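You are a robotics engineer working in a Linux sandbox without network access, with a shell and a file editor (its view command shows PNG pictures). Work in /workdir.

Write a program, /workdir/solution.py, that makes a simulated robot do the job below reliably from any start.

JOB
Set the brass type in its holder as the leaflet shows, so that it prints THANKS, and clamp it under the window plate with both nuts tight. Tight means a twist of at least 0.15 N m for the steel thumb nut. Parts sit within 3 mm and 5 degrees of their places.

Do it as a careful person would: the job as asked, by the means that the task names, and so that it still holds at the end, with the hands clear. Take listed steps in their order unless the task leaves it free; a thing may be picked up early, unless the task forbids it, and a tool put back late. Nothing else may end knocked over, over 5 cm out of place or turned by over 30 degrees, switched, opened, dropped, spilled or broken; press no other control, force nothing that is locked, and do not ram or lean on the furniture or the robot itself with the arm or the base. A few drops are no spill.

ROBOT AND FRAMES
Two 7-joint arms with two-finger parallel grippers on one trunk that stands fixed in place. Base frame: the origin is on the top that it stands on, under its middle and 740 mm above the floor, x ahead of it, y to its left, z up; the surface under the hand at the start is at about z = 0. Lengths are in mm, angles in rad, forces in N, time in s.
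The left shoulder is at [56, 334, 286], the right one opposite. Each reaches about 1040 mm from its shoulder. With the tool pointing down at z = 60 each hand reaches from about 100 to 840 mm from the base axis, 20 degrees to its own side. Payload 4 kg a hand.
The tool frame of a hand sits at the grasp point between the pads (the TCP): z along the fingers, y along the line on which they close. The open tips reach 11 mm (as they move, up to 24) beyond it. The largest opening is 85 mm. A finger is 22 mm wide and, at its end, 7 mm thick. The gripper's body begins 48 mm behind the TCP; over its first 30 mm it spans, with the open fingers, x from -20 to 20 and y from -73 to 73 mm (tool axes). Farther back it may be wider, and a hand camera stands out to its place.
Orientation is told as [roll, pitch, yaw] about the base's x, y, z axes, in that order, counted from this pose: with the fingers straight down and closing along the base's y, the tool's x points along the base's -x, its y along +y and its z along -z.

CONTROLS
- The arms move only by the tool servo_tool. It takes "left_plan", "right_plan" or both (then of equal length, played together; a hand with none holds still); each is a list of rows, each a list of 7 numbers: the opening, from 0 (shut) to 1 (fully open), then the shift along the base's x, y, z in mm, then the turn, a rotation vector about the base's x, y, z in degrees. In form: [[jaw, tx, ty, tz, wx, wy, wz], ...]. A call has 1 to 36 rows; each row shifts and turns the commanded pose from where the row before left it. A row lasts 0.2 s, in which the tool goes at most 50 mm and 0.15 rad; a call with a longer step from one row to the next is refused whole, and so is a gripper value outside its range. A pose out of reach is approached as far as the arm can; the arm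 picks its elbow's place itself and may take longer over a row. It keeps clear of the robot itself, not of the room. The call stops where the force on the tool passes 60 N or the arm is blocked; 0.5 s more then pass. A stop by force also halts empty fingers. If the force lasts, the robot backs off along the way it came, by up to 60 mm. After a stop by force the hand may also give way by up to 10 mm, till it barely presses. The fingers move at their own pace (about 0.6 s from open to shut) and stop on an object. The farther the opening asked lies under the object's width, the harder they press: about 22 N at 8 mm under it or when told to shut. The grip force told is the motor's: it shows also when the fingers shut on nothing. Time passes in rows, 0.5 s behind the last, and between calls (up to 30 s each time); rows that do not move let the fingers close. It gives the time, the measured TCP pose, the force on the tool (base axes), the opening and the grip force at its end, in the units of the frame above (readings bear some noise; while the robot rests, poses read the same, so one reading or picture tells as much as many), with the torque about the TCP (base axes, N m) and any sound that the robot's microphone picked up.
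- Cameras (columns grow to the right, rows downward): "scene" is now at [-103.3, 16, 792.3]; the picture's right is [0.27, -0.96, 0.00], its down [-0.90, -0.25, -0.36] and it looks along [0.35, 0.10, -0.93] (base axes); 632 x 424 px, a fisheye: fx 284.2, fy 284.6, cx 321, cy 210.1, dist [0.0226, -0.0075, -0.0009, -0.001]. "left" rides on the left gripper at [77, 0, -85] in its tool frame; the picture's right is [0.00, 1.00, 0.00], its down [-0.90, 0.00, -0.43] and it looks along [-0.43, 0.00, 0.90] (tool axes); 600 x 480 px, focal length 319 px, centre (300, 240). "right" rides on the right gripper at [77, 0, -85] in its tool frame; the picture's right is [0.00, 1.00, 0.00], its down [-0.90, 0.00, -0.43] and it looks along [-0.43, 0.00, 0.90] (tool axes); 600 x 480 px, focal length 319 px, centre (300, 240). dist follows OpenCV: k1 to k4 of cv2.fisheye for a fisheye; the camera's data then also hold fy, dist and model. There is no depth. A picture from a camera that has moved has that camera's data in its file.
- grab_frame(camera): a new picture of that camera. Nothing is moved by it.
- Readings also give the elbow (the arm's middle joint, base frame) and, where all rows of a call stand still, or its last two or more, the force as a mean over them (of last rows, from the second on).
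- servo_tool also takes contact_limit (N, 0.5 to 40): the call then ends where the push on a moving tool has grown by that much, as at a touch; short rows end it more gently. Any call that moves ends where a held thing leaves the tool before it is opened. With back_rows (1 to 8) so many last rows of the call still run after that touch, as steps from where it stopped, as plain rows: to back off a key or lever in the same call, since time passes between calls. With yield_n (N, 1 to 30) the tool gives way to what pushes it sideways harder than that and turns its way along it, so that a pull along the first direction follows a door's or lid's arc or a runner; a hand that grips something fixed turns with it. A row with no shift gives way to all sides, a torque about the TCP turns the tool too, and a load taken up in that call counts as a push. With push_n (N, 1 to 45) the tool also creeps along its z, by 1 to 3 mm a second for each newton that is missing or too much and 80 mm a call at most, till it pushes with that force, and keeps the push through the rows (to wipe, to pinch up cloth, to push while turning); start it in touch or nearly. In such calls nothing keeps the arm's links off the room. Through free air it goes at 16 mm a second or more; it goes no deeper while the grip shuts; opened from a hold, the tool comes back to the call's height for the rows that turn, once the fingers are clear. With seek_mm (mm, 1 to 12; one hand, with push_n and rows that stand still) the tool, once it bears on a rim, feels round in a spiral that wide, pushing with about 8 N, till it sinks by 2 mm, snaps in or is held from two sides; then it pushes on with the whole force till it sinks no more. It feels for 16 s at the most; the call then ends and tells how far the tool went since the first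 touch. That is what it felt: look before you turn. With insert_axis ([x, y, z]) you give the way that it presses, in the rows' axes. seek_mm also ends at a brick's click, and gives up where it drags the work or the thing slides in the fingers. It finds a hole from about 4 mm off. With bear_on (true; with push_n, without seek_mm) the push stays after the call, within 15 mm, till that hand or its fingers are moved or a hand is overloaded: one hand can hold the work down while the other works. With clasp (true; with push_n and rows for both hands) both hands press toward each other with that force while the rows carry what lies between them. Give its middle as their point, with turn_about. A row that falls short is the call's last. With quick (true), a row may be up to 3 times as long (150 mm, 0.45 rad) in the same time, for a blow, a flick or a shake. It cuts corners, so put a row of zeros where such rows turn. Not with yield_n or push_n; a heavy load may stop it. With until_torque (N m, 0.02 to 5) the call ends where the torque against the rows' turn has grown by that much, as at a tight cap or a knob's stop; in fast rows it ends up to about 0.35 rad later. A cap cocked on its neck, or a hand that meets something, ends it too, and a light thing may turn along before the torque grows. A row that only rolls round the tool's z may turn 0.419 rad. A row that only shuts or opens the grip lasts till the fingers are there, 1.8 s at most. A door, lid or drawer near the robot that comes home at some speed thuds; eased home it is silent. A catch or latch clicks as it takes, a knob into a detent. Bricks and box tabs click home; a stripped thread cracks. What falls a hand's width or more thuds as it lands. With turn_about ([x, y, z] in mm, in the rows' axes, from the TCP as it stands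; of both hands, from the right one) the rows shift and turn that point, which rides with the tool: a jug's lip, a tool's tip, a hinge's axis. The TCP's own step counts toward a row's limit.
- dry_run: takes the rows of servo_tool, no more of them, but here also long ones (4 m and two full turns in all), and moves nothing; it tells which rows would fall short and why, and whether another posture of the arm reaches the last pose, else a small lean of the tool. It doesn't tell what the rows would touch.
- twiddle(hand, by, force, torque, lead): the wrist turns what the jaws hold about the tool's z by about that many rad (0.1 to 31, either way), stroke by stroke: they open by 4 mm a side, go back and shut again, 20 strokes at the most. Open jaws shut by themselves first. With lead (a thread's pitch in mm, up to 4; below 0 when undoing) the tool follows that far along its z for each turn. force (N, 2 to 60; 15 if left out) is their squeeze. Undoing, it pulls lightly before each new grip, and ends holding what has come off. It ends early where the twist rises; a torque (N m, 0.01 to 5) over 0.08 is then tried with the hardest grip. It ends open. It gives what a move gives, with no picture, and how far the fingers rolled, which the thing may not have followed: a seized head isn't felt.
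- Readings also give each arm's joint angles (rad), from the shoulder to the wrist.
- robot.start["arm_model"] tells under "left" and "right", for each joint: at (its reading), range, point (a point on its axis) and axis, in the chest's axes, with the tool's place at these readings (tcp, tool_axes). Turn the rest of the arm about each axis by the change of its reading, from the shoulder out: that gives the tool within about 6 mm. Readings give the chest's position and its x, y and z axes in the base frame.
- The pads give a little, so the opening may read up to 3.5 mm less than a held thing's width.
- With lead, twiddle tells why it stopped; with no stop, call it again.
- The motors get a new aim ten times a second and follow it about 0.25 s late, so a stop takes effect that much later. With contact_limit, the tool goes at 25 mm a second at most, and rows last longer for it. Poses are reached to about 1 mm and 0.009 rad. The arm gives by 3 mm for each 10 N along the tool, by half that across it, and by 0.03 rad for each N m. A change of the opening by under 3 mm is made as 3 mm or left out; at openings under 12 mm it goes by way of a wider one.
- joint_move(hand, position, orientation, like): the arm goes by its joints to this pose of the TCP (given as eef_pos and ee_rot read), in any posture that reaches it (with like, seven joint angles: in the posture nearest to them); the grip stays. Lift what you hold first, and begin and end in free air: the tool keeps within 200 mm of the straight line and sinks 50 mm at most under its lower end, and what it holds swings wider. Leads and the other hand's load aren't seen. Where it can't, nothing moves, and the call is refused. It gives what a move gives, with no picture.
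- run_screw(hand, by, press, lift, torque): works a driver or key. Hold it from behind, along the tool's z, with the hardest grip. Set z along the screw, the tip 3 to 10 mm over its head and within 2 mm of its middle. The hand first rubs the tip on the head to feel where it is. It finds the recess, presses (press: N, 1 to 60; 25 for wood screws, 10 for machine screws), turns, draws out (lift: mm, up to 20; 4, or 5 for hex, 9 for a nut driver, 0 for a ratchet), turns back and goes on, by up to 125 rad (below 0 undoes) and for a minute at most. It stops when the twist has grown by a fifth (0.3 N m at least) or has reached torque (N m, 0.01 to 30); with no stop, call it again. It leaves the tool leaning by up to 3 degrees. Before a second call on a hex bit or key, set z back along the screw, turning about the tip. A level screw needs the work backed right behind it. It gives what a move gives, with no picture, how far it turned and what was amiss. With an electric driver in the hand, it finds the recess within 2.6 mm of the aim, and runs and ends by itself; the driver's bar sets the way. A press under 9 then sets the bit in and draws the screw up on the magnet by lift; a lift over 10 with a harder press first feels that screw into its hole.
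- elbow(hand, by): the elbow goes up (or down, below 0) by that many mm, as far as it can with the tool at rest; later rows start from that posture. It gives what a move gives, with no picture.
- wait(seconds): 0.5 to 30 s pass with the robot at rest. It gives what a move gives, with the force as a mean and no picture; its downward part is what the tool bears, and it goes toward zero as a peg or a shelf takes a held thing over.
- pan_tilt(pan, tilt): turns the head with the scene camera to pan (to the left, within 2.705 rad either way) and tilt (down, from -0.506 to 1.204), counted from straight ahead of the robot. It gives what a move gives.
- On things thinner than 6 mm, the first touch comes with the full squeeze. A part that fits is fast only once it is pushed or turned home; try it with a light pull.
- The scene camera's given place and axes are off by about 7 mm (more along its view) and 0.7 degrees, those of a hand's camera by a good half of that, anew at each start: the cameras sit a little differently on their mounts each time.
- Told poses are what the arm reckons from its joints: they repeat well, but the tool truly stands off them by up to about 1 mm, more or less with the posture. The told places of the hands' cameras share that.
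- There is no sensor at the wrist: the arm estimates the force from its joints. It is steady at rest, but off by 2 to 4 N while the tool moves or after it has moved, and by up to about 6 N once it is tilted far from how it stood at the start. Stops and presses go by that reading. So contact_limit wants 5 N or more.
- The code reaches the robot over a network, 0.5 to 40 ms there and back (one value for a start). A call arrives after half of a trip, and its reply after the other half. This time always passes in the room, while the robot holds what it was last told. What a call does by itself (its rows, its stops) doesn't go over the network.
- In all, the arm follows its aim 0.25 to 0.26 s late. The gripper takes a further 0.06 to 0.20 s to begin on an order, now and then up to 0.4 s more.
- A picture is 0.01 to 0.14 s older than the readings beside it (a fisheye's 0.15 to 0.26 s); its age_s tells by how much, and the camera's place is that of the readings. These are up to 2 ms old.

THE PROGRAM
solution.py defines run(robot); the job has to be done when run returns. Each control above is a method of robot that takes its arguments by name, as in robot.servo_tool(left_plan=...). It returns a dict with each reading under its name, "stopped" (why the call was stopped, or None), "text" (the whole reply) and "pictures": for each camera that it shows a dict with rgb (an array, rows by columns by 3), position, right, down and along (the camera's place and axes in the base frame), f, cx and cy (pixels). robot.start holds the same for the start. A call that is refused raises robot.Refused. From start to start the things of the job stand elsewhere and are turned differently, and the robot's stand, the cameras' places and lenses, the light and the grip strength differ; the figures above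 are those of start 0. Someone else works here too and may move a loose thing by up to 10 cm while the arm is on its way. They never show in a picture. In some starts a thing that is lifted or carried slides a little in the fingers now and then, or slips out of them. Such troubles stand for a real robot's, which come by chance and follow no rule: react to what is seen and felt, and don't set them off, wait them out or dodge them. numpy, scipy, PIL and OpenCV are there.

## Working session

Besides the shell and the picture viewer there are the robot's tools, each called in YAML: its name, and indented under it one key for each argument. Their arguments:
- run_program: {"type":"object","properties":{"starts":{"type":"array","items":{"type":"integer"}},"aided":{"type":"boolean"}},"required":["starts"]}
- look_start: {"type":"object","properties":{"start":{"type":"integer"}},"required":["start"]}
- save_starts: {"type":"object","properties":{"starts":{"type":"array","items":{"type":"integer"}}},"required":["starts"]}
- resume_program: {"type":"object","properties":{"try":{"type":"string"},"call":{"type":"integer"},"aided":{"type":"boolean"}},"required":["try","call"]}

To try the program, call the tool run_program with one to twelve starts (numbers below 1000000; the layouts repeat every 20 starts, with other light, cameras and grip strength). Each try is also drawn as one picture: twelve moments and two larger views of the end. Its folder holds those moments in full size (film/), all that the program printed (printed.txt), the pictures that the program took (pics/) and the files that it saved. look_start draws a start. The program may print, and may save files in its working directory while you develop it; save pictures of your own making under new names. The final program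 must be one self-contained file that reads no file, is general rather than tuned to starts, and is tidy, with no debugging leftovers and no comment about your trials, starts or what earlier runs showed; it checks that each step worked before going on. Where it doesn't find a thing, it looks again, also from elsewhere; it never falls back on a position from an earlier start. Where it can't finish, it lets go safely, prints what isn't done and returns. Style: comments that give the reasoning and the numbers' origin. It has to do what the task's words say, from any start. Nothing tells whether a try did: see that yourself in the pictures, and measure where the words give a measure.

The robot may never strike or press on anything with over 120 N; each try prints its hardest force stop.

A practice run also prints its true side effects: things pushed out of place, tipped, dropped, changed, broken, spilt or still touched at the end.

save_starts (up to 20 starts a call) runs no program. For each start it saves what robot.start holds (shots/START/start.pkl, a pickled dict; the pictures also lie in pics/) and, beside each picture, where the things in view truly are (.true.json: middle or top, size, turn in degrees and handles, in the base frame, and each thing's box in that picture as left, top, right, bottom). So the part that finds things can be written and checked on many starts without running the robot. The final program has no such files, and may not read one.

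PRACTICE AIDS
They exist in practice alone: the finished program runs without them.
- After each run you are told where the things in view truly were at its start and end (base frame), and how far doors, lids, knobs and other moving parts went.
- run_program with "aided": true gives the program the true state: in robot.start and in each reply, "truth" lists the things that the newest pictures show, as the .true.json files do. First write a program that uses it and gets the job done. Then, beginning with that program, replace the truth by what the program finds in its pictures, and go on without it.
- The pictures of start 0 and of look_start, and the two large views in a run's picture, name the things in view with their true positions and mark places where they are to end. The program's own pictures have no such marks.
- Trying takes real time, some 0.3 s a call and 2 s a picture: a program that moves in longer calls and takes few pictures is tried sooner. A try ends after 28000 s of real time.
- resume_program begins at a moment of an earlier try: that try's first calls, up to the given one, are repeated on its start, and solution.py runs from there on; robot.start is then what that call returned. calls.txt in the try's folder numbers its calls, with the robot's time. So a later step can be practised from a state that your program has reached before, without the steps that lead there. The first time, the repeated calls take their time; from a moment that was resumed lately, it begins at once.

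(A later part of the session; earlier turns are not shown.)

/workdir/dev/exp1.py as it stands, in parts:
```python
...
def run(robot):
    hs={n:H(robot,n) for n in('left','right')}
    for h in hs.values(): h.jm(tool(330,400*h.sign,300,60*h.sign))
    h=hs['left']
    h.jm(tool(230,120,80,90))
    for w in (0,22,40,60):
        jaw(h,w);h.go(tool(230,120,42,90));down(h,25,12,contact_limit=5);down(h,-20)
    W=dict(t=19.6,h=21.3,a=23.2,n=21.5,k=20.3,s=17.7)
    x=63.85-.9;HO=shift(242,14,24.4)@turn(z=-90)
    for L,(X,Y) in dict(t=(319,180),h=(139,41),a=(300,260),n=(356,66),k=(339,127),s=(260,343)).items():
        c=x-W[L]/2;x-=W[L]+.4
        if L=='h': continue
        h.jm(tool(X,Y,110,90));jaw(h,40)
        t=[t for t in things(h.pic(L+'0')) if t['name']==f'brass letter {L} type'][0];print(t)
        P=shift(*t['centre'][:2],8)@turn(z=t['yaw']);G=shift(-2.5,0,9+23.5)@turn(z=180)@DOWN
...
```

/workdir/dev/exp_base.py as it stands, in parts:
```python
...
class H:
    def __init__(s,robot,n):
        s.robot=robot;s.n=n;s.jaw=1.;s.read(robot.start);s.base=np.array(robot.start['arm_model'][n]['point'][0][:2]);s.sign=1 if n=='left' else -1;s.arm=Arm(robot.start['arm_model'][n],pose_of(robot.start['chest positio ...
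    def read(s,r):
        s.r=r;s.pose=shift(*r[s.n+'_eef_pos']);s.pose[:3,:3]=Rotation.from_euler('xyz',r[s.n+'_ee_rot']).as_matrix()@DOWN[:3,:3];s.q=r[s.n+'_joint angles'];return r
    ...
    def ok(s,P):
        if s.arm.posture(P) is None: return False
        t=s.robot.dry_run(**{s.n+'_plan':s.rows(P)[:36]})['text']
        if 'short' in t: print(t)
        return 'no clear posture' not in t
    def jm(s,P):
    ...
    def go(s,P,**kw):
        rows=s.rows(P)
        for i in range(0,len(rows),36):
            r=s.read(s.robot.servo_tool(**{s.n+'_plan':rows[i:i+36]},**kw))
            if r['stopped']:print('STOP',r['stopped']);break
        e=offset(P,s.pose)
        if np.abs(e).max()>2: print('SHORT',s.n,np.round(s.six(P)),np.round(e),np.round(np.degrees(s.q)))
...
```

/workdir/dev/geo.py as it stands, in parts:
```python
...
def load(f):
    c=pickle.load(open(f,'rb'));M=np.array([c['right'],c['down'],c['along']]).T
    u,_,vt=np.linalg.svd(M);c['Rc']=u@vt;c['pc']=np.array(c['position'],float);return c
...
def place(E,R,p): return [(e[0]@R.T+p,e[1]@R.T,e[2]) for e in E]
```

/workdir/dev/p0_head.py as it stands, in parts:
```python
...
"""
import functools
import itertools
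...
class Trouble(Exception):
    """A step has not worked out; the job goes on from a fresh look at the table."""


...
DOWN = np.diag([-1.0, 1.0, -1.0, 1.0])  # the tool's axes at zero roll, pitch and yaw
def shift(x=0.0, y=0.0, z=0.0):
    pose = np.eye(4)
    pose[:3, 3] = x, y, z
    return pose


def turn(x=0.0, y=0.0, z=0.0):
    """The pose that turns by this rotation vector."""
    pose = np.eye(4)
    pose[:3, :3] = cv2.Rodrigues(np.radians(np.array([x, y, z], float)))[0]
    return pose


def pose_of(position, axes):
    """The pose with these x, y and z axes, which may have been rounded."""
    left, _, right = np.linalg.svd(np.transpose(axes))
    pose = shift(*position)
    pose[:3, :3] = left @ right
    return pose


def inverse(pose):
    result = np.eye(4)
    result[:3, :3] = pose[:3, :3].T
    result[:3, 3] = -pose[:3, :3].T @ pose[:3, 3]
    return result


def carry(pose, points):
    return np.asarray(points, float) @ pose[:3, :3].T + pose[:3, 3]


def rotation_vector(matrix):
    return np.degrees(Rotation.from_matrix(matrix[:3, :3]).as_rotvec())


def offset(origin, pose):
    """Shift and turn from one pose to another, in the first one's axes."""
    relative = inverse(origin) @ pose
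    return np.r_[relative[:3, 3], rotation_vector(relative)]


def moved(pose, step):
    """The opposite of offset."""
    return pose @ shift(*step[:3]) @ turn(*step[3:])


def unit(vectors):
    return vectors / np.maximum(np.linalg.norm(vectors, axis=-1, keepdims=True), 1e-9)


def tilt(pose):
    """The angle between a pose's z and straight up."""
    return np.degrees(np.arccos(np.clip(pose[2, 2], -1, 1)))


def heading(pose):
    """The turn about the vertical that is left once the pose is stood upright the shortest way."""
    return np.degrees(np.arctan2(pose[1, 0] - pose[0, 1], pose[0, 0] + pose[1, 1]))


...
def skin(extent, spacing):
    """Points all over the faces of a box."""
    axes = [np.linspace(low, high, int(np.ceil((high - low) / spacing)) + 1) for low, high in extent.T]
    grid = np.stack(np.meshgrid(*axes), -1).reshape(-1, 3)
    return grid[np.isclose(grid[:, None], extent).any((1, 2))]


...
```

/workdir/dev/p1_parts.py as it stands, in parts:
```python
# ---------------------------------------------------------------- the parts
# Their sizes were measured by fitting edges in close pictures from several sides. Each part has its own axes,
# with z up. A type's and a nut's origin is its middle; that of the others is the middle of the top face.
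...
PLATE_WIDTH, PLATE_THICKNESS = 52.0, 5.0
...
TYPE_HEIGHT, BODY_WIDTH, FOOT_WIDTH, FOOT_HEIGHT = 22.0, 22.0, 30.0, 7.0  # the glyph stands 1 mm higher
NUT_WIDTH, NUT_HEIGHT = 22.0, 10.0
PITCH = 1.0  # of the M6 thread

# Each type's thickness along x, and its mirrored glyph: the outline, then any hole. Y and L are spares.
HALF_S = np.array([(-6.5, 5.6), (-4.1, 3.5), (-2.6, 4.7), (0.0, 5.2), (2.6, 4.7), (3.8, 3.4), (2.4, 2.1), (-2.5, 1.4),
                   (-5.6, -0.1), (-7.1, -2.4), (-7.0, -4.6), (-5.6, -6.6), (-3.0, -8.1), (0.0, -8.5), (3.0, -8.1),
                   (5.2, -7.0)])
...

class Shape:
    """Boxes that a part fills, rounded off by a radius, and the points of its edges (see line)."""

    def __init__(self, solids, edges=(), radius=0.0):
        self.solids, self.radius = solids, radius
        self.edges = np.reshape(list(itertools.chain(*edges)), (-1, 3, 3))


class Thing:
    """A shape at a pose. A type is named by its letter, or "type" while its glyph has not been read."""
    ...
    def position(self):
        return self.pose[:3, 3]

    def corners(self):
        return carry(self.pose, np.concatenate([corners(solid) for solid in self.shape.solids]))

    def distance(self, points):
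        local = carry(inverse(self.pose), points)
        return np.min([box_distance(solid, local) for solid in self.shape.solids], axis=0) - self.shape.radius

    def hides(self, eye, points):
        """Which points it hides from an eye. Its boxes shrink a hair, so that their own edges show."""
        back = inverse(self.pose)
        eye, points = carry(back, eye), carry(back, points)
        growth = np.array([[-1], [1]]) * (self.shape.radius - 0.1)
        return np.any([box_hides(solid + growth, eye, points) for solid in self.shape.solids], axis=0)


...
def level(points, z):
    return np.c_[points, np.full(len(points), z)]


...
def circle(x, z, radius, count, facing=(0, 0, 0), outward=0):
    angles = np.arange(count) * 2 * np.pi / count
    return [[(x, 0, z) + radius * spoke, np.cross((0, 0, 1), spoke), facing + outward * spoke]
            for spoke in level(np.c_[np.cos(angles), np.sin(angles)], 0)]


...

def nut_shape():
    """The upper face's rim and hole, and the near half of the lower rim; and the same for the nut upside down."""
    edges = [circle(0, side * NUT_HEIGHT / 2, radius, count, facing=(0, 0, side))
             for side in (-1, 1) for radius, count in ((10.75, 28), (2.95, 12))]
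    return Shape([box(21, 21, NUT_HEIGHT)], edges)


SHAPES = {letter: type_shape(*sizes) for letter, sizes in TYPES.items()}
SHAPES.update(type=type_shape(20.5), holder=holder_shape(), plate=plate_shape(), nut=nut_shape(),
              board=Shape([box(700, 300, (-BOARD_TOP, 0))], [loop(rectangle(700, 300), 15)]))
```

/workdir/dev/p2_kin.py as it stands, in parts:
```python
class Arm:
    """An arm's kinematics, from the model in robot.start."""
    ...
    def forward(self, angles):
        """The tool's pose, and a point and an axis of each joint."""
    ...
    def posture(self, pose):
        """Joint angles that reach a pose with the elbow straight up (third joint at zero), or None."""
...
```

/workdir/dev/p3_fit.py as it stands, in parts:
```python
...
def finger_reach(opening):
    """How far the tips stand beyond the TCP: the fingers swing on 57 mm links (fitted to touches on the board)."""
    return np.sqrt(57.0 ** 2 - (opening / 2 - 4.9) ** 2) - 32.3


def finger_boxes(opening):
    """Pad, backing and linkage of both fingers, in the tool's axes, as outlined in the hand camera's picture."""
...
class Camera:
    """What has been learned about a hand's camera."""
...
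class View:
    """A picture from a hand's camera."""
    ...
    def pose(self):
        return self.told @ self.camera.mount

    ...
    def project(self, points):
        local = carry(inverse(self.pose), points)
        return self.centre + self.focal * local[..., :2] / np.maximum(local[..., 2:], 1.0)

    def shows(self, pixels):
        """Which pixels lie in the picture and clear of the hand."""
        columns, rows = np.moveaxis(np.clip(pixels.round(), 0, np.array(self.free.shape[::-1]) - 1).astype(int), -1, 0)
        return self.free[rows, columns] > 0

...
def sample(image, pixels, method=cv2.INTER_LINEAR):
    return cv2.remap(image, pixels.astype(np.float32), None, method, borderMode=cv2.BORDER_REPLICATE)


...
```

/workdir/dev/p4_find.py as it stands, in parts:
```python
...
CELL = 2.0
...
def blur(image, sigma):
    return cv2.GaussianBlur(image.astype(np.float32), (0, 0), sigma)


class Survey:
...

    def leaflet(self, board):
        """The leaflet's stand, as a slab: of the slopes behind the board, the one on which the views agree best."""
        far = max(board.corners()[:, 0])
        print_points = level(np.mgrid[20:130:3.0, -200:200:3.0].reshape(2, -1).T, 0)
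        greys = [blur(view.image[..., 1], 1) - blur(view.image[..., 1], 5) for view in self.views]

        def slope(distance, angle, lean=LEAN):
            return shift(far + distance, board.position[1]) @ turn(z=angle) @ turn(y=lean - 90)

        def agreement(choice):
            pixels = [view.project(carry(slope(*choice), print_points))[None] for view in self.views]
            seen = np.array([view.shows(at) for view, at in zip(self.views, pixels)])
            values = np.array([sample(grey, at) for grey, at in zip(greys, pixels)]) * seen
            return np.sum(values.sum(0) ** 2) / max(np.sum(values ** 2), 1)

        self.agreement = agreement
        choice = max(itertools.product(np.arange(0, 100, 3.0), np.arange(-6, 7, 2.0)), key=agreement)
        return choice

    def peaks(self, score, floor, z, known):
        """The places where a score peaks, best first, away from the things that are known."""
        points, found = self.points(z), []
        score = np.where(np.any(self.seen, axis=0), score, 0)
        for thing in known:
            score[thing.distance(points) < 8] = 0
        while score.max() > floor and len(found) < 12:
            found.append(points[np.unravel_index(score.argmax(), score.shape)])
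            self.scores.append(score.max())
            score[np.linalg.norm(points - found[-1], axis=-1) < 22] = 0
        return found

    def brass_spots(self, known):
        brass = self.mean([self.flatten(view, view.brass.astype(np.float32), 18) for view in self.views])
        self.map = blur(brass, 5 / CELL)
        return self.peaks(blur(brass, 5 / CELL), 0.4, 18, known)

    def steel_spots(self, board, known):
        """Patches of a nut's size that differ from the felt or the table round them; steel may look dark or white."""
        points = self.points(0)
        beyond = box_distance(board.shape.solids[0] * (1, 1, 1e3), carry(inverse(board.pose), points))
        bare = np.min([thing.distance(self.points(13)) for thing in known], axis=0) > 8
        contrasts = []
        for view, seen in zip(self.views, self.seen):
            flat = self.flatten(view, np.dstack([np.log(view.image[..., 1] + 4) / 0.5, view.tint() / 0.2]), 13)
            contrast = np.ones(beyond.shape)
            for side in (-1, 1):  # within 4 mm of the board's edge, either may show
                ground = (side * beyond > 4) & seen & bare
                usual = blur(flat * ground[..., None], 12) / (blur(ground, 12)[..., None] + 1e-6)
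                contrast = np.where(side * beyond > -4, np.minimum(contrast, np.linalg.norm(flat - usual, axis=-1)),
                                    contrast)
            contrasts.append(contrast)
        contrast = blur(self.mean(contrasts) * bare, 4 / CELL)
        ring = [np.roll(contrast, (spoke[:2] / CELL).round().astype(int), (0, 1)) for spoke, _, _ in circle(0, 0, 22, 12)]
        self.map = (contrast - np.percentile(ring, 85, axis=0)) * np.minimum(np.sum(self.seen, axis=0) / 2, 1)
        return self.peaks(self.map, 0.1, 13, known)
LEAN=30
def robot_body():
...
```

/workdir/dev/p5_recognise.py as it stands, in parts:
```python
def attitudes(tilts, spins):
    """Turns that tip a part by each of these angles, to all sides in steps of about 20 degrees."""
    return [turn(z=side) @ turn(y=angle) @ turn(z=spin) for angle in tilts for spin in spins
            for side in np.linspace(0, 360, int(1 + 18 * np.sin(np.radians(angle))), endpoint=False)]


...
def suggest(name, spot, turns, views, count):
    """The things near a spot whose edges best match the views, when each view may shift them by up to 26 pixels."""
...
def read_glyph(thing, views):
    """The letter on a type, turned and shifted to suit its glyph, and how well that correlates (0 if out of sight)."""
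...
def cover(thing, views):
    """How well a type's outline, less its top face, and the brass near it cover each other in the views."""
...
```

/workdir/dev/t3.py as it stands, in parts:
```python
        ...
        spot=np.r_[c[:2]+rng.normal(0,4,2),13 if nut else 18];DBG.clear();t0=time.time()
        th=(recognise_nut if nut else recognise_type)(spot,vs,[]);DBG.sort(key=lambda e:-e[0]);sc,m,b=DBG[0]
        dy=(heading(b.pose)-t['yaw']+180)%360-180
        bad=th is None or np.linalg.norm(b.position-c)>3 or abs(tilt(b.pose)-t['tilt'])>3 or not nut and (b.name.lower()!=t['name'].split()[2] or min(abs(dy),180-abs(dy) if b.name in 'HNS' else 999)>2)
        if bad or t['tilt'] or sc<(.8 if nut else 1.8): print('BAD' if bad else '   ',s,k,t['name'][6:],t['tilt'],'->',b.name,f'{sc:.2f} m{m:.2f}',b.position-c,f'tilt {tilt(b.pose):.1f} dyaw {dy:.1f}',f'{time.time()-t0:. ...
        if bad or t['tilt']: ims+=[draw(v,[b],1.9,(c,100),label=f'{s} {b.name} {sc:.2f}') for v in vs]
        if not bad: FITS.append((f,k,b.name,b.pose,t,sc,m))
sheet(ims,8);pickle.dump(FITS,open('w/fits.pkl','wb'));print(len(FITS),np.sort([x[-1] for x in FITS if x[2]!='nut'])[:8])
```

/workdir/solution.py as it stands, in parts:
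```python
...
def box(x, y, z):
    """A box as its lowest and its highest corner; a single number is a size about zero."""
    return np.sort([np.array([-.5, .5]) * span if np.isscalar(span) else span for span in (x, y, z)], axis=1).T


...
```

```bash
cd /workdir; python3 - <<'E'
s=open('dev/p1_parts.py').read()
a=s.index('HALF_S');b=s.index('class Shape')
s=s[:a]+'''HALF_S = np.array([(-6.7, 5.5), (-4.2, 3.3), (-2.6, 4.7), (0.0, 5.2), (2.6, 4.7), (3.9, 3.4), (2.4, 2.0), (-2.5, 1.4),
                   (-5.7, 0.1), (-7.2, -2.4), (-7.1, -4.7), (-5.8, -6.7), (-3.0, -8.2), (0.0, -8.5), (3.0, -8.1),
                   (5.2, -7.0)])
TYPES = {
    "T": (19.8, [(-8.3, 8.5), (-8.3, 5.2), (-1.6, 5.2), (-1.6, -8.5), (1.6, -8.5), (1.6, 5.2), (8.3, 5.2), (8.3, 8.5)]),
    "H": (21.0, [(-8.9, 8.5), (-8.9, -8.5), (-5.5, -8.5), (-5.5, -1.6), (5.5, -1.6), (5.5, -8.5), (8.9, -8.5),
                 (8.9, 8.5), (5.5, 8.5), (5.5, 1.6), (-5.5, 1.6), (-5.5, 8.5)]),
    "A": (23.2, [(-10.0, -8.5), (-6.4, -8.5), (-4.8, -5.4), (4.8, -5.4), (6.4, -8.5), (10.0, -8.5), (2.3, 8.5),
                 (-2.3, 8.5)], [(-3.4, -2.1), (0.0, 5.4), (3.4, -2.1)]),
    "N": (21.7, [(-9.3, -8.5), (-5.3, -8.5), (5.9, 4.1), (5.9, -8.5), (9.3, -8.5), (9.3, 8.5), (5.3, 8.5), (-5.9, -4.1),
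                 (-5.9, 8.5), (-9.3, 8.5)]),
    "K": (20.4, [(8.6, -8.5), (8.6, 8.5), (5.3, 8.5), (5.3, 0.6), (-3.8, 8.5), (-8.7, 8.5), (-0.4, 1.2), (-8.6, -8.5),
                 (-4.2, -8.5), (2.1, -0.9), (5.3, -3.7), (5.3, -8.5)]),
    "S": (17.6, np.r_[HALF_S, -HALF_S]),
    "Y": (21.6, [(-9.3, 8.5), (-1.7, -1.4), (-1.7, -8.5), (1.7, -8.5), (1.7, -1.4), (9.3, 8.5), (5.0, 8.5), (0.0, 1.9),
                 (-5.0, 8.5)]),
    "L": (16.6, [(6.7, 8.5), (3.4, 8.5), (3.4, -5.2), (-6.7, -5.2), (-6.7, -8.5), (6.7, -8.5)]),
}


'''+s[b:]
s=s.replace('''        self.solids, self.radius = solids, radius
''','''        self.solids, self.radius = solids, radius
        self.corners = np.concatenate([corners(solid) for solid in solids])
''')
s=s.replace('''        return carry(self.pose, np.concatenate([corners(solid) for solid in self.shape.solids]))
''','''        return carry(self.pose, self.shape.corners)
''')
s=s.replace('''    def hides(self, eye, points):''','''    def touches(self, points, margin):
        """Whether any point comes within the margin. A box round the whole thing rules most of them out first."""
        ends, room = self.corners(), margin + self.shape.radius
        for axis in (2, 0, 1):
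            points = points[(points[:, axis] < ends[:, axis].max() + room)
                            & (points[:, axis] > ends[:, axis].min() - room)]
        return len(points) > 0 and self.distance(points).min() < margin

    def hides(self, eye, points):''')
a=s.index('def nut_shape');b=s.index('SHAPES = ')
s=s[:a]+'''def nut_shape():
    """The upper face's rim and hole, and the near half of the lower rim."""
    top = NUT_HEIGHT / 2
    edges = [circle(0, top, 10.9, 28, facing=(0, 0, 1)), circle(0, top, 3.1, 12, facing=(0, 0, 1)),
             circle(0, -top, 10.9, 20, outward=1)]
    return Shape([box(21, 9, NUT_HEIGHT), box(9, 21, NUT_HEIGHT), box(16, 16, NUT_HEIGHT)], edges)


'''+s[b:]
s=s.replace("circle(0, -top, 10.9, 20, outward=1)","circle(0, -top, 10.9, 20, outward=1)").replace("box(21, 9, NUT_HEIGHT), box(9, 21, NUT_HEIGHT), box(16, 16, NUT_HEIGHT)","box(20, 9, NUT_HEIGHT), box(9, 20, NUT_HEIGHT), box(15.5, 15.5, NUT_HEIGHT)")
open('dev/p1_parts.py','w').write(s)

s=open('dev/p5_recognise.py').read()
a=s.index('LOOSE = ')
s=s[:a]+'''def hollowness(nut, views):
    """How much darker a nut's hole is than its face, in the views that look onto that face."""
    ring = [(0, 0, NUT_HEIGHT / 2)] + [point for point, _, _ in circle(0, NUT_HEIGHT / 2, 7, 12)]
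    shades = [sample(view.image[..., 1], view.project(carry(nut.pose, ring))[None])[0] + 5 for view in views
              if unit(view.eye - nut.position) @ nut.pose[:3, 2] > 0.4]
    return max([1 - shade[0] / np.percentile(shade[1:], 25) for shade in shades], default=0)


UPRIGHT = (3, 3, 3, 0.2, 0.2, 12)  # how far a suggestion may be off, if it stands level
ANYHOW = (3, 3, 3, 12, 12, 12)


def recognise(name, spot, views, others):
    """The type or nut at a spot, or None. Most stand upright, so that is tried first and wins a close call.

    Edges met and a second sign (brass covered, or a dark hole) count 1 each at best. A true pose makes about 1.7.
    """
    spins, steepest = ((0,), 90) if name == "nut" else (range(0, 180, 15), 180)
    best, best_score = None, 1.25
    for tilts, spread, count, bonus in (((0,), UPRIGHT, 3, 0.1), (range(15, steepest + 1, 15), ANYHOW, 24, 0)):
        for thing in suggest(name, spot, attitudes(tilts, spins), views, count):
            fit([thing], views, spread, (8, 6, 4, 3), others)
            if name == "type":
                letter, match = read_glyph(thing, views)
                thing = letter if match > 0.75 else thing
            score = bonus + fit([thing], views, spread, (4, 3, 2, 2), others)[0]
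            score += min(1.5 * hollowness(thing, views), 0.85) if name == "nut" else cover(thing, views)
            DBG.append((score, 0, thing))
            if score > best_score:
                best, best_score = thing, score
        if best and best.name in TYPES and best_score > 1.7:
            break
    return best
DBG=[]
'''
open('dev/p5_recognise.py','w').write(s)
s=open('dev/t3.py').read()
s=s.replace("(recognise_nut if nut else recognise_type)(spot","recognise('nut' if nut else 'type',spot").replace("sc<(.8 if nut else 1.8)","sc<1.75 or nut").replace("pickle.dump(FITS,open('w/fits.pkl','wb'));","")
open('dev/t3.py','w').write(s)
E
python3 dev/t3.py
```

```text
    18 left_O4_0 thumb nut 0 -> nut 1.78 m0.00 [1.53 0.19 0.41] tilt 0.0 dyaw 85.0 0.6s
BAD 8 left_O3_0 thumb nut 47 -> nut 1.09 m0.00 [ 0.83 -1.39 -7.23] tilt 7.8 dyaw -44.6 0.5s
    8 left_O4_0 thumb nut 0 -> nut 1.84 m0.00 [ 0.26 -0.85  0.09] tilt 0.0 dyaw -96.0 0.6s
BAD 8 right_O0_0 letter t type 90 -> type 1.67 m0.00 [ 0.02 -0.62 -1.2 ] tilt 87.7 dyaw -5.5 3.8s
    0 left_O0_0 letter t type 0 -> T 1.68 m0.00 [-1.3   0.34 -1.06] tilt 0.1 dyaw 0.3 3.8s
BAD 0 left_O1_0 letter h type 24 -> H 1.71 m0.00 [-0.86  0.09  0.41] tilt 21.7 dyaw 2.7 3.7s
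    0 left_O2_0 letter a type 0 -> A 1.71 m0.00 [-0.97  0.58 -1.33] tilt 0.0 dyaw -0.3 0.2s
    0 left_O5_0 thumb nut 0 -> nut 1.72 m0.00 [-1.65  0.31  0.54] tilt 0.0 dyaw -71.0 0.5s
    0 right_O1_0 thumb nut 0 -> nut 1.76 m0.00 [-0.71 -1.14 -0.49] tilt 0.0 dyaw -62.0 0.5s
    0 right_O2_0 letter l type 0 -> L 1.70 m0.00 [-0.02 -1.2  -1.77] tilt 0.1 dyaw -0.4 0.2s
    11 left_O3_0 thumb nut 0 -> nut 1.81 m0.00 [-0.23 -1.69  1.32] tilt 0.0 dyaw -117.0 0.5s
    11 left_O4_0 thumb nut 0 -> nut 1.84 m0.00 [ 0.37 -1.33  0.72] tilt 0.0 dyaw 2.0 0.5s
BAD 11 right_O2_0 letter k type 90 -> type 1.72 m0.00 [ 0.69  0.1  -0.99] tilt 88.0 dyaw -179.6 3.5s
BAD 13 left_O4_0 thumb nut 31 -> nut 1.69 m0.00 [ 0.22 -0.3  -0.03] tilt 27.5 dyaw 123.4 0.6s
    13 right_O2_0 thumb nut 0 -> nut 1.84 m0.00 [1.28 0.25 0.98] tilt 0.0 dyaw 13.0 0.6s
BAD 14 left_O4_0 thumb nut 0 -> nut 1.80 m0.00 [-0.38  0.34 -0.67] tilt 6.2 dyaw 140.5 0.5s
BAD 14 right_O0_0 letter h type 90 -> type 1.79 m0.00 [ 1.47  0.23 -0.03] tilt 91.8 dyaw -0.5 3.4s
BAD 14 right_O2_0 thumb nut 0 -> nut 1.79 m0.00 [-0.37  0.87  0.77] tilt 6.2 dyaw 99.6 0.5s
BAD 16 left_O4_0 thumb nut 40 -> nut 1.00 m0.00 [  4.51 -19.73   4.07] tilt 62.5 dyaw 80.9 0.5s
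    16 left_O5_0 thumb nut 0 -> nut 1.82 m0.00 [ 1.2  -0.7   1.47] tilt 0.0 dyaw 90.0 0.6s
    19 left_O1_0 letter n type 0 -> N 1.64 m0.00 [ 0.75  0.09 -1.09] tilt 0.1 dyaw -179.8 4.0s
    19 left_O3_0 thumb nut 0 -> nut 1.85 m0.00 [1.7  0.38 0.43] tilt 0.0 dyaw -144.0 0.6s
    19 right_O1_0 letter h type 0 -> H 1.74 m0.00 [-0.12  0.54 -0.33] tilt 0.1 dyaw 0.6 0.2s
    19 right_O3_0 thumb nut 0 -> nut 1.86 m0.00 [0.29 0.76 1.43] tilt 0.0 dyaw -92.0 0.6s
    3 left_O3_0 letter n type 0 -> N 1.73 m0.00 [ 0.92  1.59 -0.93] tilt 0.0 dyaw 179.4 0.2s
    3 left_O5_0 letter y type 0 -> Y 1.74 m0.00 [ 0.5   1.13 -1.68] tilt 0.0 dyaw 0.2 0.2s
    3 right_O1_0 thumb nut 0 -> nut 1.81 m0.00 [-0.07  0.38 -0.27] tilt 0.0 dyaw -105.0 0.6s
BAD 3 right_O2_0 thumb nut 0 -> nut 1.77 m0.00 [ 0.08  0.32 -0.51] tilt 5.6 dyaw 72.4 0.6s
    3 right_O3_0 letter l type 0 -> L 1.69 m0.00 [-0.64  0.7  -2.08] tilt 0.0 dyaw 0.4 3.7s
    6 left_O1_0 letter h type 26 -> H 1.63 m0.00 [ 0.07  0.44 -1.29] tilt 27.2 dyaw -180.0 3.8s
    6 left_O4_0 letter k type 0 -> K 1.75 m0.00 [-0.75  0.92 -1.07] tilt 0.0 dyaw 0.4 0.2s
    6 left_O6_0 thumb nut 0 -> nut 1.78 m0.00 [-0.46  0.77 -0.1 ] tilt 0.0 dyaw -113.0 0.6s
54 [0 0 0 0 0 0 0 0]
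```

```bash
cd /workdir; python3 - <<'E'
s=open('dev/p5_recognise.py').read()
s=s.replace('''            if name == "type":
''','''            if bonus == 0 and tilt(thing.pose) < 10:  # too little for leaning on anything
                continue
            if name == "type":
''').replace("            DBG.append((score, 0, thing))\n","").replace("DBG=[]\n","").replace("nut.pose[:3, 2] > 0.4]","nut.pose[:3, 2] > 0.25]").replace("best_score > 1.7:","best_score > 1.6:")
open('dev/p5_recognise.py','w').write(s)

s=open('dev/p4_find.py').read()
a=s.index('    def leaflet');b=s.index('    def peaks')
s=s[:a]+'''    def leaflet(self, board):
        """The leaflet's stand as a slab: of all slopes behind the board, the one on which the views agree best."""
        printed = level(np.mgrid[20:130:3.0, -200:200:3.0].reshape(2, -1).T, 0)
        prints = [blur(view.image[..., 1], 1) - blur(view.image[..., 1], 5) for view in self.views]

        def agreement(pose):
            pixels = [view.project(carry(pose, printed))[None] for view in self.views]
            values = np.array([sample(image, at) * view.shows(at) for view, image, at in zip(self.views, prints, pixels)])
            return np.sum(values.sum(0) ** 2) / max(np.sum(values ** 2), 1)

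        edge = shift(board.corners()[:, 0].max(), board.position[1])
        slopes = [edge @ shift(x) @ turn(z=angle) @ turn(y=LEAFLET_LEAN - 90)
                  for x in np.arange(0, 100, 2.0) for angle in range(-6, 7, 2)]
        return Thing("leaflet", max(slopes, key=agreement), Shape([box((-300, 310), 1400, (-300, 0))]))

'''+s[b:s.index('LEAN=30')]
s=s.replace("            self.scores.append(score.max())\n","").replace("        self.map = blur(brass, 5 / CELL)\n","")
s=s.replace('''        self.map = (contrast - np.percentile(ring, 85, axis=0)) * np.minimum(np.sum(self.seen, axis=0) / 2, 1)
        return self.peaks(self.map, 0.1, 13, known)
''','''        trust = np.minimum(np.sum(self.seen, axis=0) / 2, 1)
        return self.peaks((contrast - np.percentile(ring, 85, axis=0)) * trust, 0.25, 13, known)
''')
s=s.replace("return self.peaks(blur(brass, 5 / CELL), 0.4, 18, known)","return self.peaks(blur(brass, 5 / CELL), 0.45, 18, known)").replace("< 22] = 0","< 24] = 0")
open('dev/p4_find.py','w').write(s)
s=open('dev/p1_parts.py').read()
s=s.replace('PITCH = 1.0  # of the M6 thread\n','PITCH = 1.0  # of the M6 thread\nLEAFLET_LEAN = 28.0  # back from the vertical\n')
open('dev/p1_parts.py','w').write(s)
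E
cat > dev/p6_hand.py <<'E'


# ---------------------------------------------------------------- the hands

OPEN = 85.0
CAMERA = np.array([77.0, 0.0, -85.0])  # in the tool's axes
TOUCH = 6.0  # N; the force reading wanders by up to 4 N in a move
APPROACH = 45.0  # the straight run in to a grip: from there the camera sees the part just above the fingertips


def upright(x, y, z, yaw):
    return shift(x, y, z) @ turn(z=yaw) @ DOWN


def robot_body(arms):
    """The head's mast with its round foot and bracket, and the arms' own columns, as the hand cameras show them."""
    mast = [Shape([box(0, 0, (-48, 0))], radius=48), Shape([box((-45, 62), 70, (0, 105)), box((-60, 10), 60, (0, 800))])]
    return ([Thing("mast", np.eye(4), shape) for shape in mast]
            + [Thing("arm", shift(*arm.points[0, :2]), Shape([box(0, 0, (0, 290))], radius=48)) for arm in arms])


@functools.cache
def hand_skin(opening):
    """Points all over the fingers, the camera and the wrist, in the tool's axes; closest together at the tips."""
    fingers = [skin(solid, spacing) for solid, spacing in zip(finger_boxes(opening), (2.5, 4, 8) * 2)]
    housings = [skin(box((-60, 98), 32, (-125, -75)), 10), skin(box(60, 84, (-90, -46)), 10)]
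    wrist = [[point for point, _, _ in circle(0, z, 48, 20)] for z in range(-340, -80, 16)]
    return np.concatenate(fingers + housings + wrist)


class Hand:
    """One arm with its gripper and camera. obstacles() lists all that it has to keep clear of."""

    def __init__(self, robot, name, obstacles):
        self.robot, self.name, self.obstacles = robot, name, obstacles
        self.side = 1 if name == "left" else -1
        self.arm = Arm(robot.start["arm_model"][name], pose_of(robot.start["chest position"], robot.start["chest axes"]))
        self.camera = Camera()
        self.opening = OPEN  # as asked for
        self.load = None  # the thing that it holds,
        self.hold = None  # its pose in the tool's axes,
        self.source = None  # and where it came from
        self.note(robot.start)

    def note(self, reply):
        """Takes in a reply's readings. Raises Trouble if the fingers have closed up on their load."""
        self.pose = shift(*reply[f"{self.name}_eef_pos"])
        self.pose[:3, :3] = Rotation.from_euler("xyz", reply[f"{self.name}_ee_rot"]).as_matrix() @ DOWN[:3, :3]
        self.aim = self.pose
        self.angles = np.array(reply[f"{self.name}_joint angles"])
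        self.width = reply[f"{self.name}_width"]
        if self.load:
            self.load.pose = self.pose @ self.hold
            if self.width < 12:  # the thinnest part, held at all, is 16 mm across
                lost, self.load = self.load, None
                raise Trouble(f"the {lost.name} has slipped out of the fingers", lost)
        return reply.get("stopped")

    def look(self):
        return View(self.robot.grab_frame(camera=self.name)["pictures"][self.name], self.camera, self.pose, self.width)

    def servo(self, steps, **options):
        rows = [[self.opening / OPEN, *map(float, step)] for step in steps]
        return self.note(self.robot.servo_tool(**{f"{self.name}_plan": rows}, **options))

    def set_jaws(self, opening):
        if opening != self.opening:
            self.opening = opening
            self.servo([np.zeros(6)])

    def step_to(self, target):
        return np.r_[(target - self.aim)[:3, 3], rotation_vector(target @ inverse(self.aim))]

    def glide(self, target, pace=20.0, feel=False):
        """A short, straight move of pace mm a row. With feel it ends at a touch; returns whether it did."""
        step = self.step_to(target)
        count = int(np.clip(np.ceil(max(np.linalg.norm(step[:3]) / pace, np.linalg.norm(step[3:]) / 6)), 1, 36))
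        stopped = self.servo([step / count] * count, **({"contact_limit": TOUCH} if feel else {}))
        if stopped and not feel:
            raise Trouble(f"the {self.name} hand was stopped: {stopped}")
        if not stopped:
            miss = offset(target, self.pose)
            if abs(miss).max() > 3:
                raise Trouble(f"the {self.name} hand has fallen short")
            # Rows count from the last aim. The arm lands about 0.3 mm off that, partly by sag and partly by
            # chance, so half of the miss is made up for in the next move.
            self.aim = moved(target, miss / 2)
        return bool(stopped)

    def has_room(self, pose, opening, margin):
        """Whether the hand and its load keep the margin from everything else at this pose."""
        points = hand_skin(round(opening))
        if self.load:
            points = np.concatenate([points, *(carry(self.hold, skin(solid, 6)) for solid in self.load.shape.solids)])
        points = carry(pose, points)
        return not any(body.touches(points, margin) for body in self.obstacles() if body is not self.load)

    def reaches(self, *poses):
        return all(self.arm.posture(pose) is not None for pose in poses)

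    def spares_robot(self, pose):
        """Whether the robot itself finds the arm clear of its mast and its other arm at this pose."""
        row = [self.opening / OPEN, *map(float, self.step_to(pose))]
        return "no clear posture" not in self.robot.dry_run(**{f"{self.name}_plan": [row]})["text"]

    def route_is_clear(self, stops):
        """Whether there is room on the way through these poses, with all joints turning in step."""
        angles = self.angles
        for stop in stops:
            goal = self.arm.posture(stop)
            if goal is None:
                return False
            count = int(np.degrees(abs(goal - angles) @ (1, 1, 1, 1, 0.5, 0.5, 0.2)) / 2) + 2  # about 10 mm apart
            for between in np.linspace(angles, goal, count)[1:]:
                pose = self.arm.forward(between)[0]
                leeway = min(np.linalg.norm((pose - end)[:3, 3]) for end in (self.pose, stops[-1]))
                if not self.has_room(pose, self.width, min(8, leeway / 5 - 1)):  # the two ends may be tight
                    return False
            angles = goal
        return True

    def travel(self, target):
        """A long move, by joints so that the elbow stays up, on the lowest clear route: a slip then does least harm."""
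        def hub(pose):
            return upright(310, np.clip(pose[1, 3], -220, 220), max(pose[2, 3], 170), heading(pose @ DOWN))

        start = self.pose
        routes = [[]] + [[shift(z=lift) @ start, shift(z=lift) @ target] for lift in (25, 60, 120)]
        routes += [[hub(target)], [hub(start)], [hub(start), hub(target)],
                   [shift(z=60) @ start, hub(start), hub(target), shift(z=60) @ target]]
        for route in routes:
            if self.route_is_clear(route + [target]) and all(map(self.swing, route + [target])):
                return
        raise Trouble(f"the {self.name} hand has no clear way")

    def swing(self, pose):
        """One move by joints. Returns False if the robot refuses it."""
        try:
            reply = self.robot.joint_move(hand=self.name, position=pose[:3, 3].tolist(),
                                          orientation=Rotation.from_matrix((pose @ DOWN)[:3, :3]).as_euler("xyz").tolist(),
                                          like=self.arm.posture(pose).tolist())
        except self.robot.Refused:
            return False
        if self.note(reply):
            raise Trouble(f"the {self.name} hand was stopped: {reply['stopped']}")
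        return True

    def viewpoint(self, point, bearing, slant, yaw, distance):
        """The pose from which the camera looks at a point from this bearing, slanting off the vertical.

        The point lies 10 degrees off the tool's z, which is half way between the picture's top and the fingers.
        """
        toward = -(turn(z=bearing) @ turn(y=slant))[:3, 2]
        pose = turn(z=yaw) @ DOWN
        axis = np.cross((pose @ turn(y=-10))[:3, 2], toward)
        pose = turn(*unit(axis) * np.degrees(np.arcsin(np.linalg.norm(axis)))) @ pose
        return shift(*(point - distance * toward - carry(pose, CAMERA))) @ pose

    def take(self, thing, tool, width):
        """Runs in to the tool's pose, shuts the fingers on a thing of this width and lifts it."""
        self.glide(tool @ shift(z=-25))
        if self.glide(tool, pace=4, feel=True) and np.linalg.norm((tool - self.pose)[:3, 3]) > 3:
            raise Trouble(f"the fingers have met something on the way to the {thing.name}", thing)
        self.set_jaws(0)
        if abs(self.width - width) > 4:  # the pads give by up to 3.5 mm
            raise Trouble(f"the fingers have not got the {thing.name}", thing)
        hold = inverse(self.pose) @ thing.pose
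        self.load, self.source = thing, thing.pose
        self.hold = shift(y=-hold[1, 3]) @ hold  # the fingers centre it
        self.glide(shift(z=APPROACH) @ self.pose)

    def release(self):
        """Opens the fingers by 5 mm a side and draws them back."""
        self.load = None
        self.set_jaws(min(OPEN, max(self.width, NUT_WIDTH) + 10))
        self.glide(self.pose @ shift(z=-APPROACH))

    def put_down(self, place):
        """Lowers the load till it rests at about this pose, and lets go."""
        tool = place @ inverse(self.hold)
        self.travel(shift(z=APPROACH) @ tool)
        self.glide(shift(z=12) @ tool, pace=5, feel=True) or self.glide(shift(z=-5) @ tool, pace=1.5, feel=True)
        self.release()


# ---------------------------------------------------------------- grips

Grip = collections.namedtuple("Grip", "tool width cost")  # the tool's pose in the part's axes
STEEPEST = 62.0  # a hand that leans more than this brings its wrist down to the table


def grip_at(site, width, depth, pitch=0, aside=0):
    """Closing along the site's y, with the tips depth beyond it. Deep grips on the pads' middles hold best."""
    tool = site @ turn(y=pitch) @ DOWN @ shift(aside, 0, depth - finger_reach(width))
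    return Grip(tool, width, abs(aside) - 4 * depth)


def fitting_grips(thing):
    """The grips with which a part can go into its place."""
    if thing.name == "nut":  # on the tool's axis, the tips 2 mm above its underside
        return [grip_at(turn(z=spin), NUT_WIDTH, 3) for spin in range(0, 360, 15)]
    if thing.name == "plate":  # across the middle, the tips 3 mm below it unless it lies flat on something
        return [grip_at(shift(x) @ turn(z=spin), PLATE_WIDTH, depth)
                for depth in (8, 3.3) for x in (0, 12, -12) for spin in (0, 180)]
    # The tips stay 2.5 mm above the foot, and the 22 mm wide fingers 0.7 mm behind the face that meets the row.
    site = shift(TYPES[thing.name][0] / 2 - 11.7, 0, FOOT_HEIGHT + 2.5 - TYPE_HEIGHT / 2)
    return [grip_at(site @ turn(z=spin), BODY_WIDTH, 0) for spin in (0, 180)]


def all_grips(thing):
    """The grips for just moving a part: a nut across any diameter; a type across its body, foot or thickness."""
    if thing.name == "nut":
        sites, depths = [(turn(z=spin), NUT_WIDTH) for spin in range(0, 360, 15)], (3, 1, -1)
    else:
        thickness, depths = np.ptp(thing.shape.solids[0][:, 0]), (5, 2, -1)
        sites = [(shift(z=z) @ turn(z=spin + flip), width) for flip in (0, 180) for z, spin, width in (
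            (FOOT_HEIGHT / 2, 0, BODY_WIDTH), ((FOOT_HEIGHT - TYPE_HEIGHT) / 2, 0, FOOT_WIDTH), (0, 90, thickness))]
    return [grip_at(site, width, depth, pitch, aside) for site, width in sites for pitch in range(-180, 180, 15)
            if tilt(thing.pose @ site @ turn(y=pitch)) < STEEPEST for depth in depths for aside in (0, 7, -7)]


def opening_for(hand, thing, grip):
    """How wide to open for a grip: 6 mm a side, or 3 in a tight spot. None if the hand cannot get at it."""
    tool = thing.pose @ grip.tool
    if hand.has_room(tool, grip.width + 4, 1.5) and hand.reaches(tool, tool @ shift(z=-APPROACH)):
        for opening in (grip.width + 12, grip.width + 6):
            if all(hand.has_room(tool @ shift(z=-back), opening, 1.5) for back in (0, 10, 25, APPROACH)):
                return opening
    return None
E
python3 - <<'E'
s=open('/workdir/dev/p0_head.py').read()
s=s.replace("import functools","import collections\nimport functools")
s=s.replace('''    """A step has not worked out; the job goes on from a fresh look at the table."""
''','''    """A step has not worked out; the job goes on from a fresh look. stray is a part whose place is now in doubt."""

    def __init__(self, what, stray=None):
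        super().__init__(what)
        self.stray = stray
''')
open('/workdir/dev/p0_head.py','w').write(s)
E
```

```text
(no output)
```

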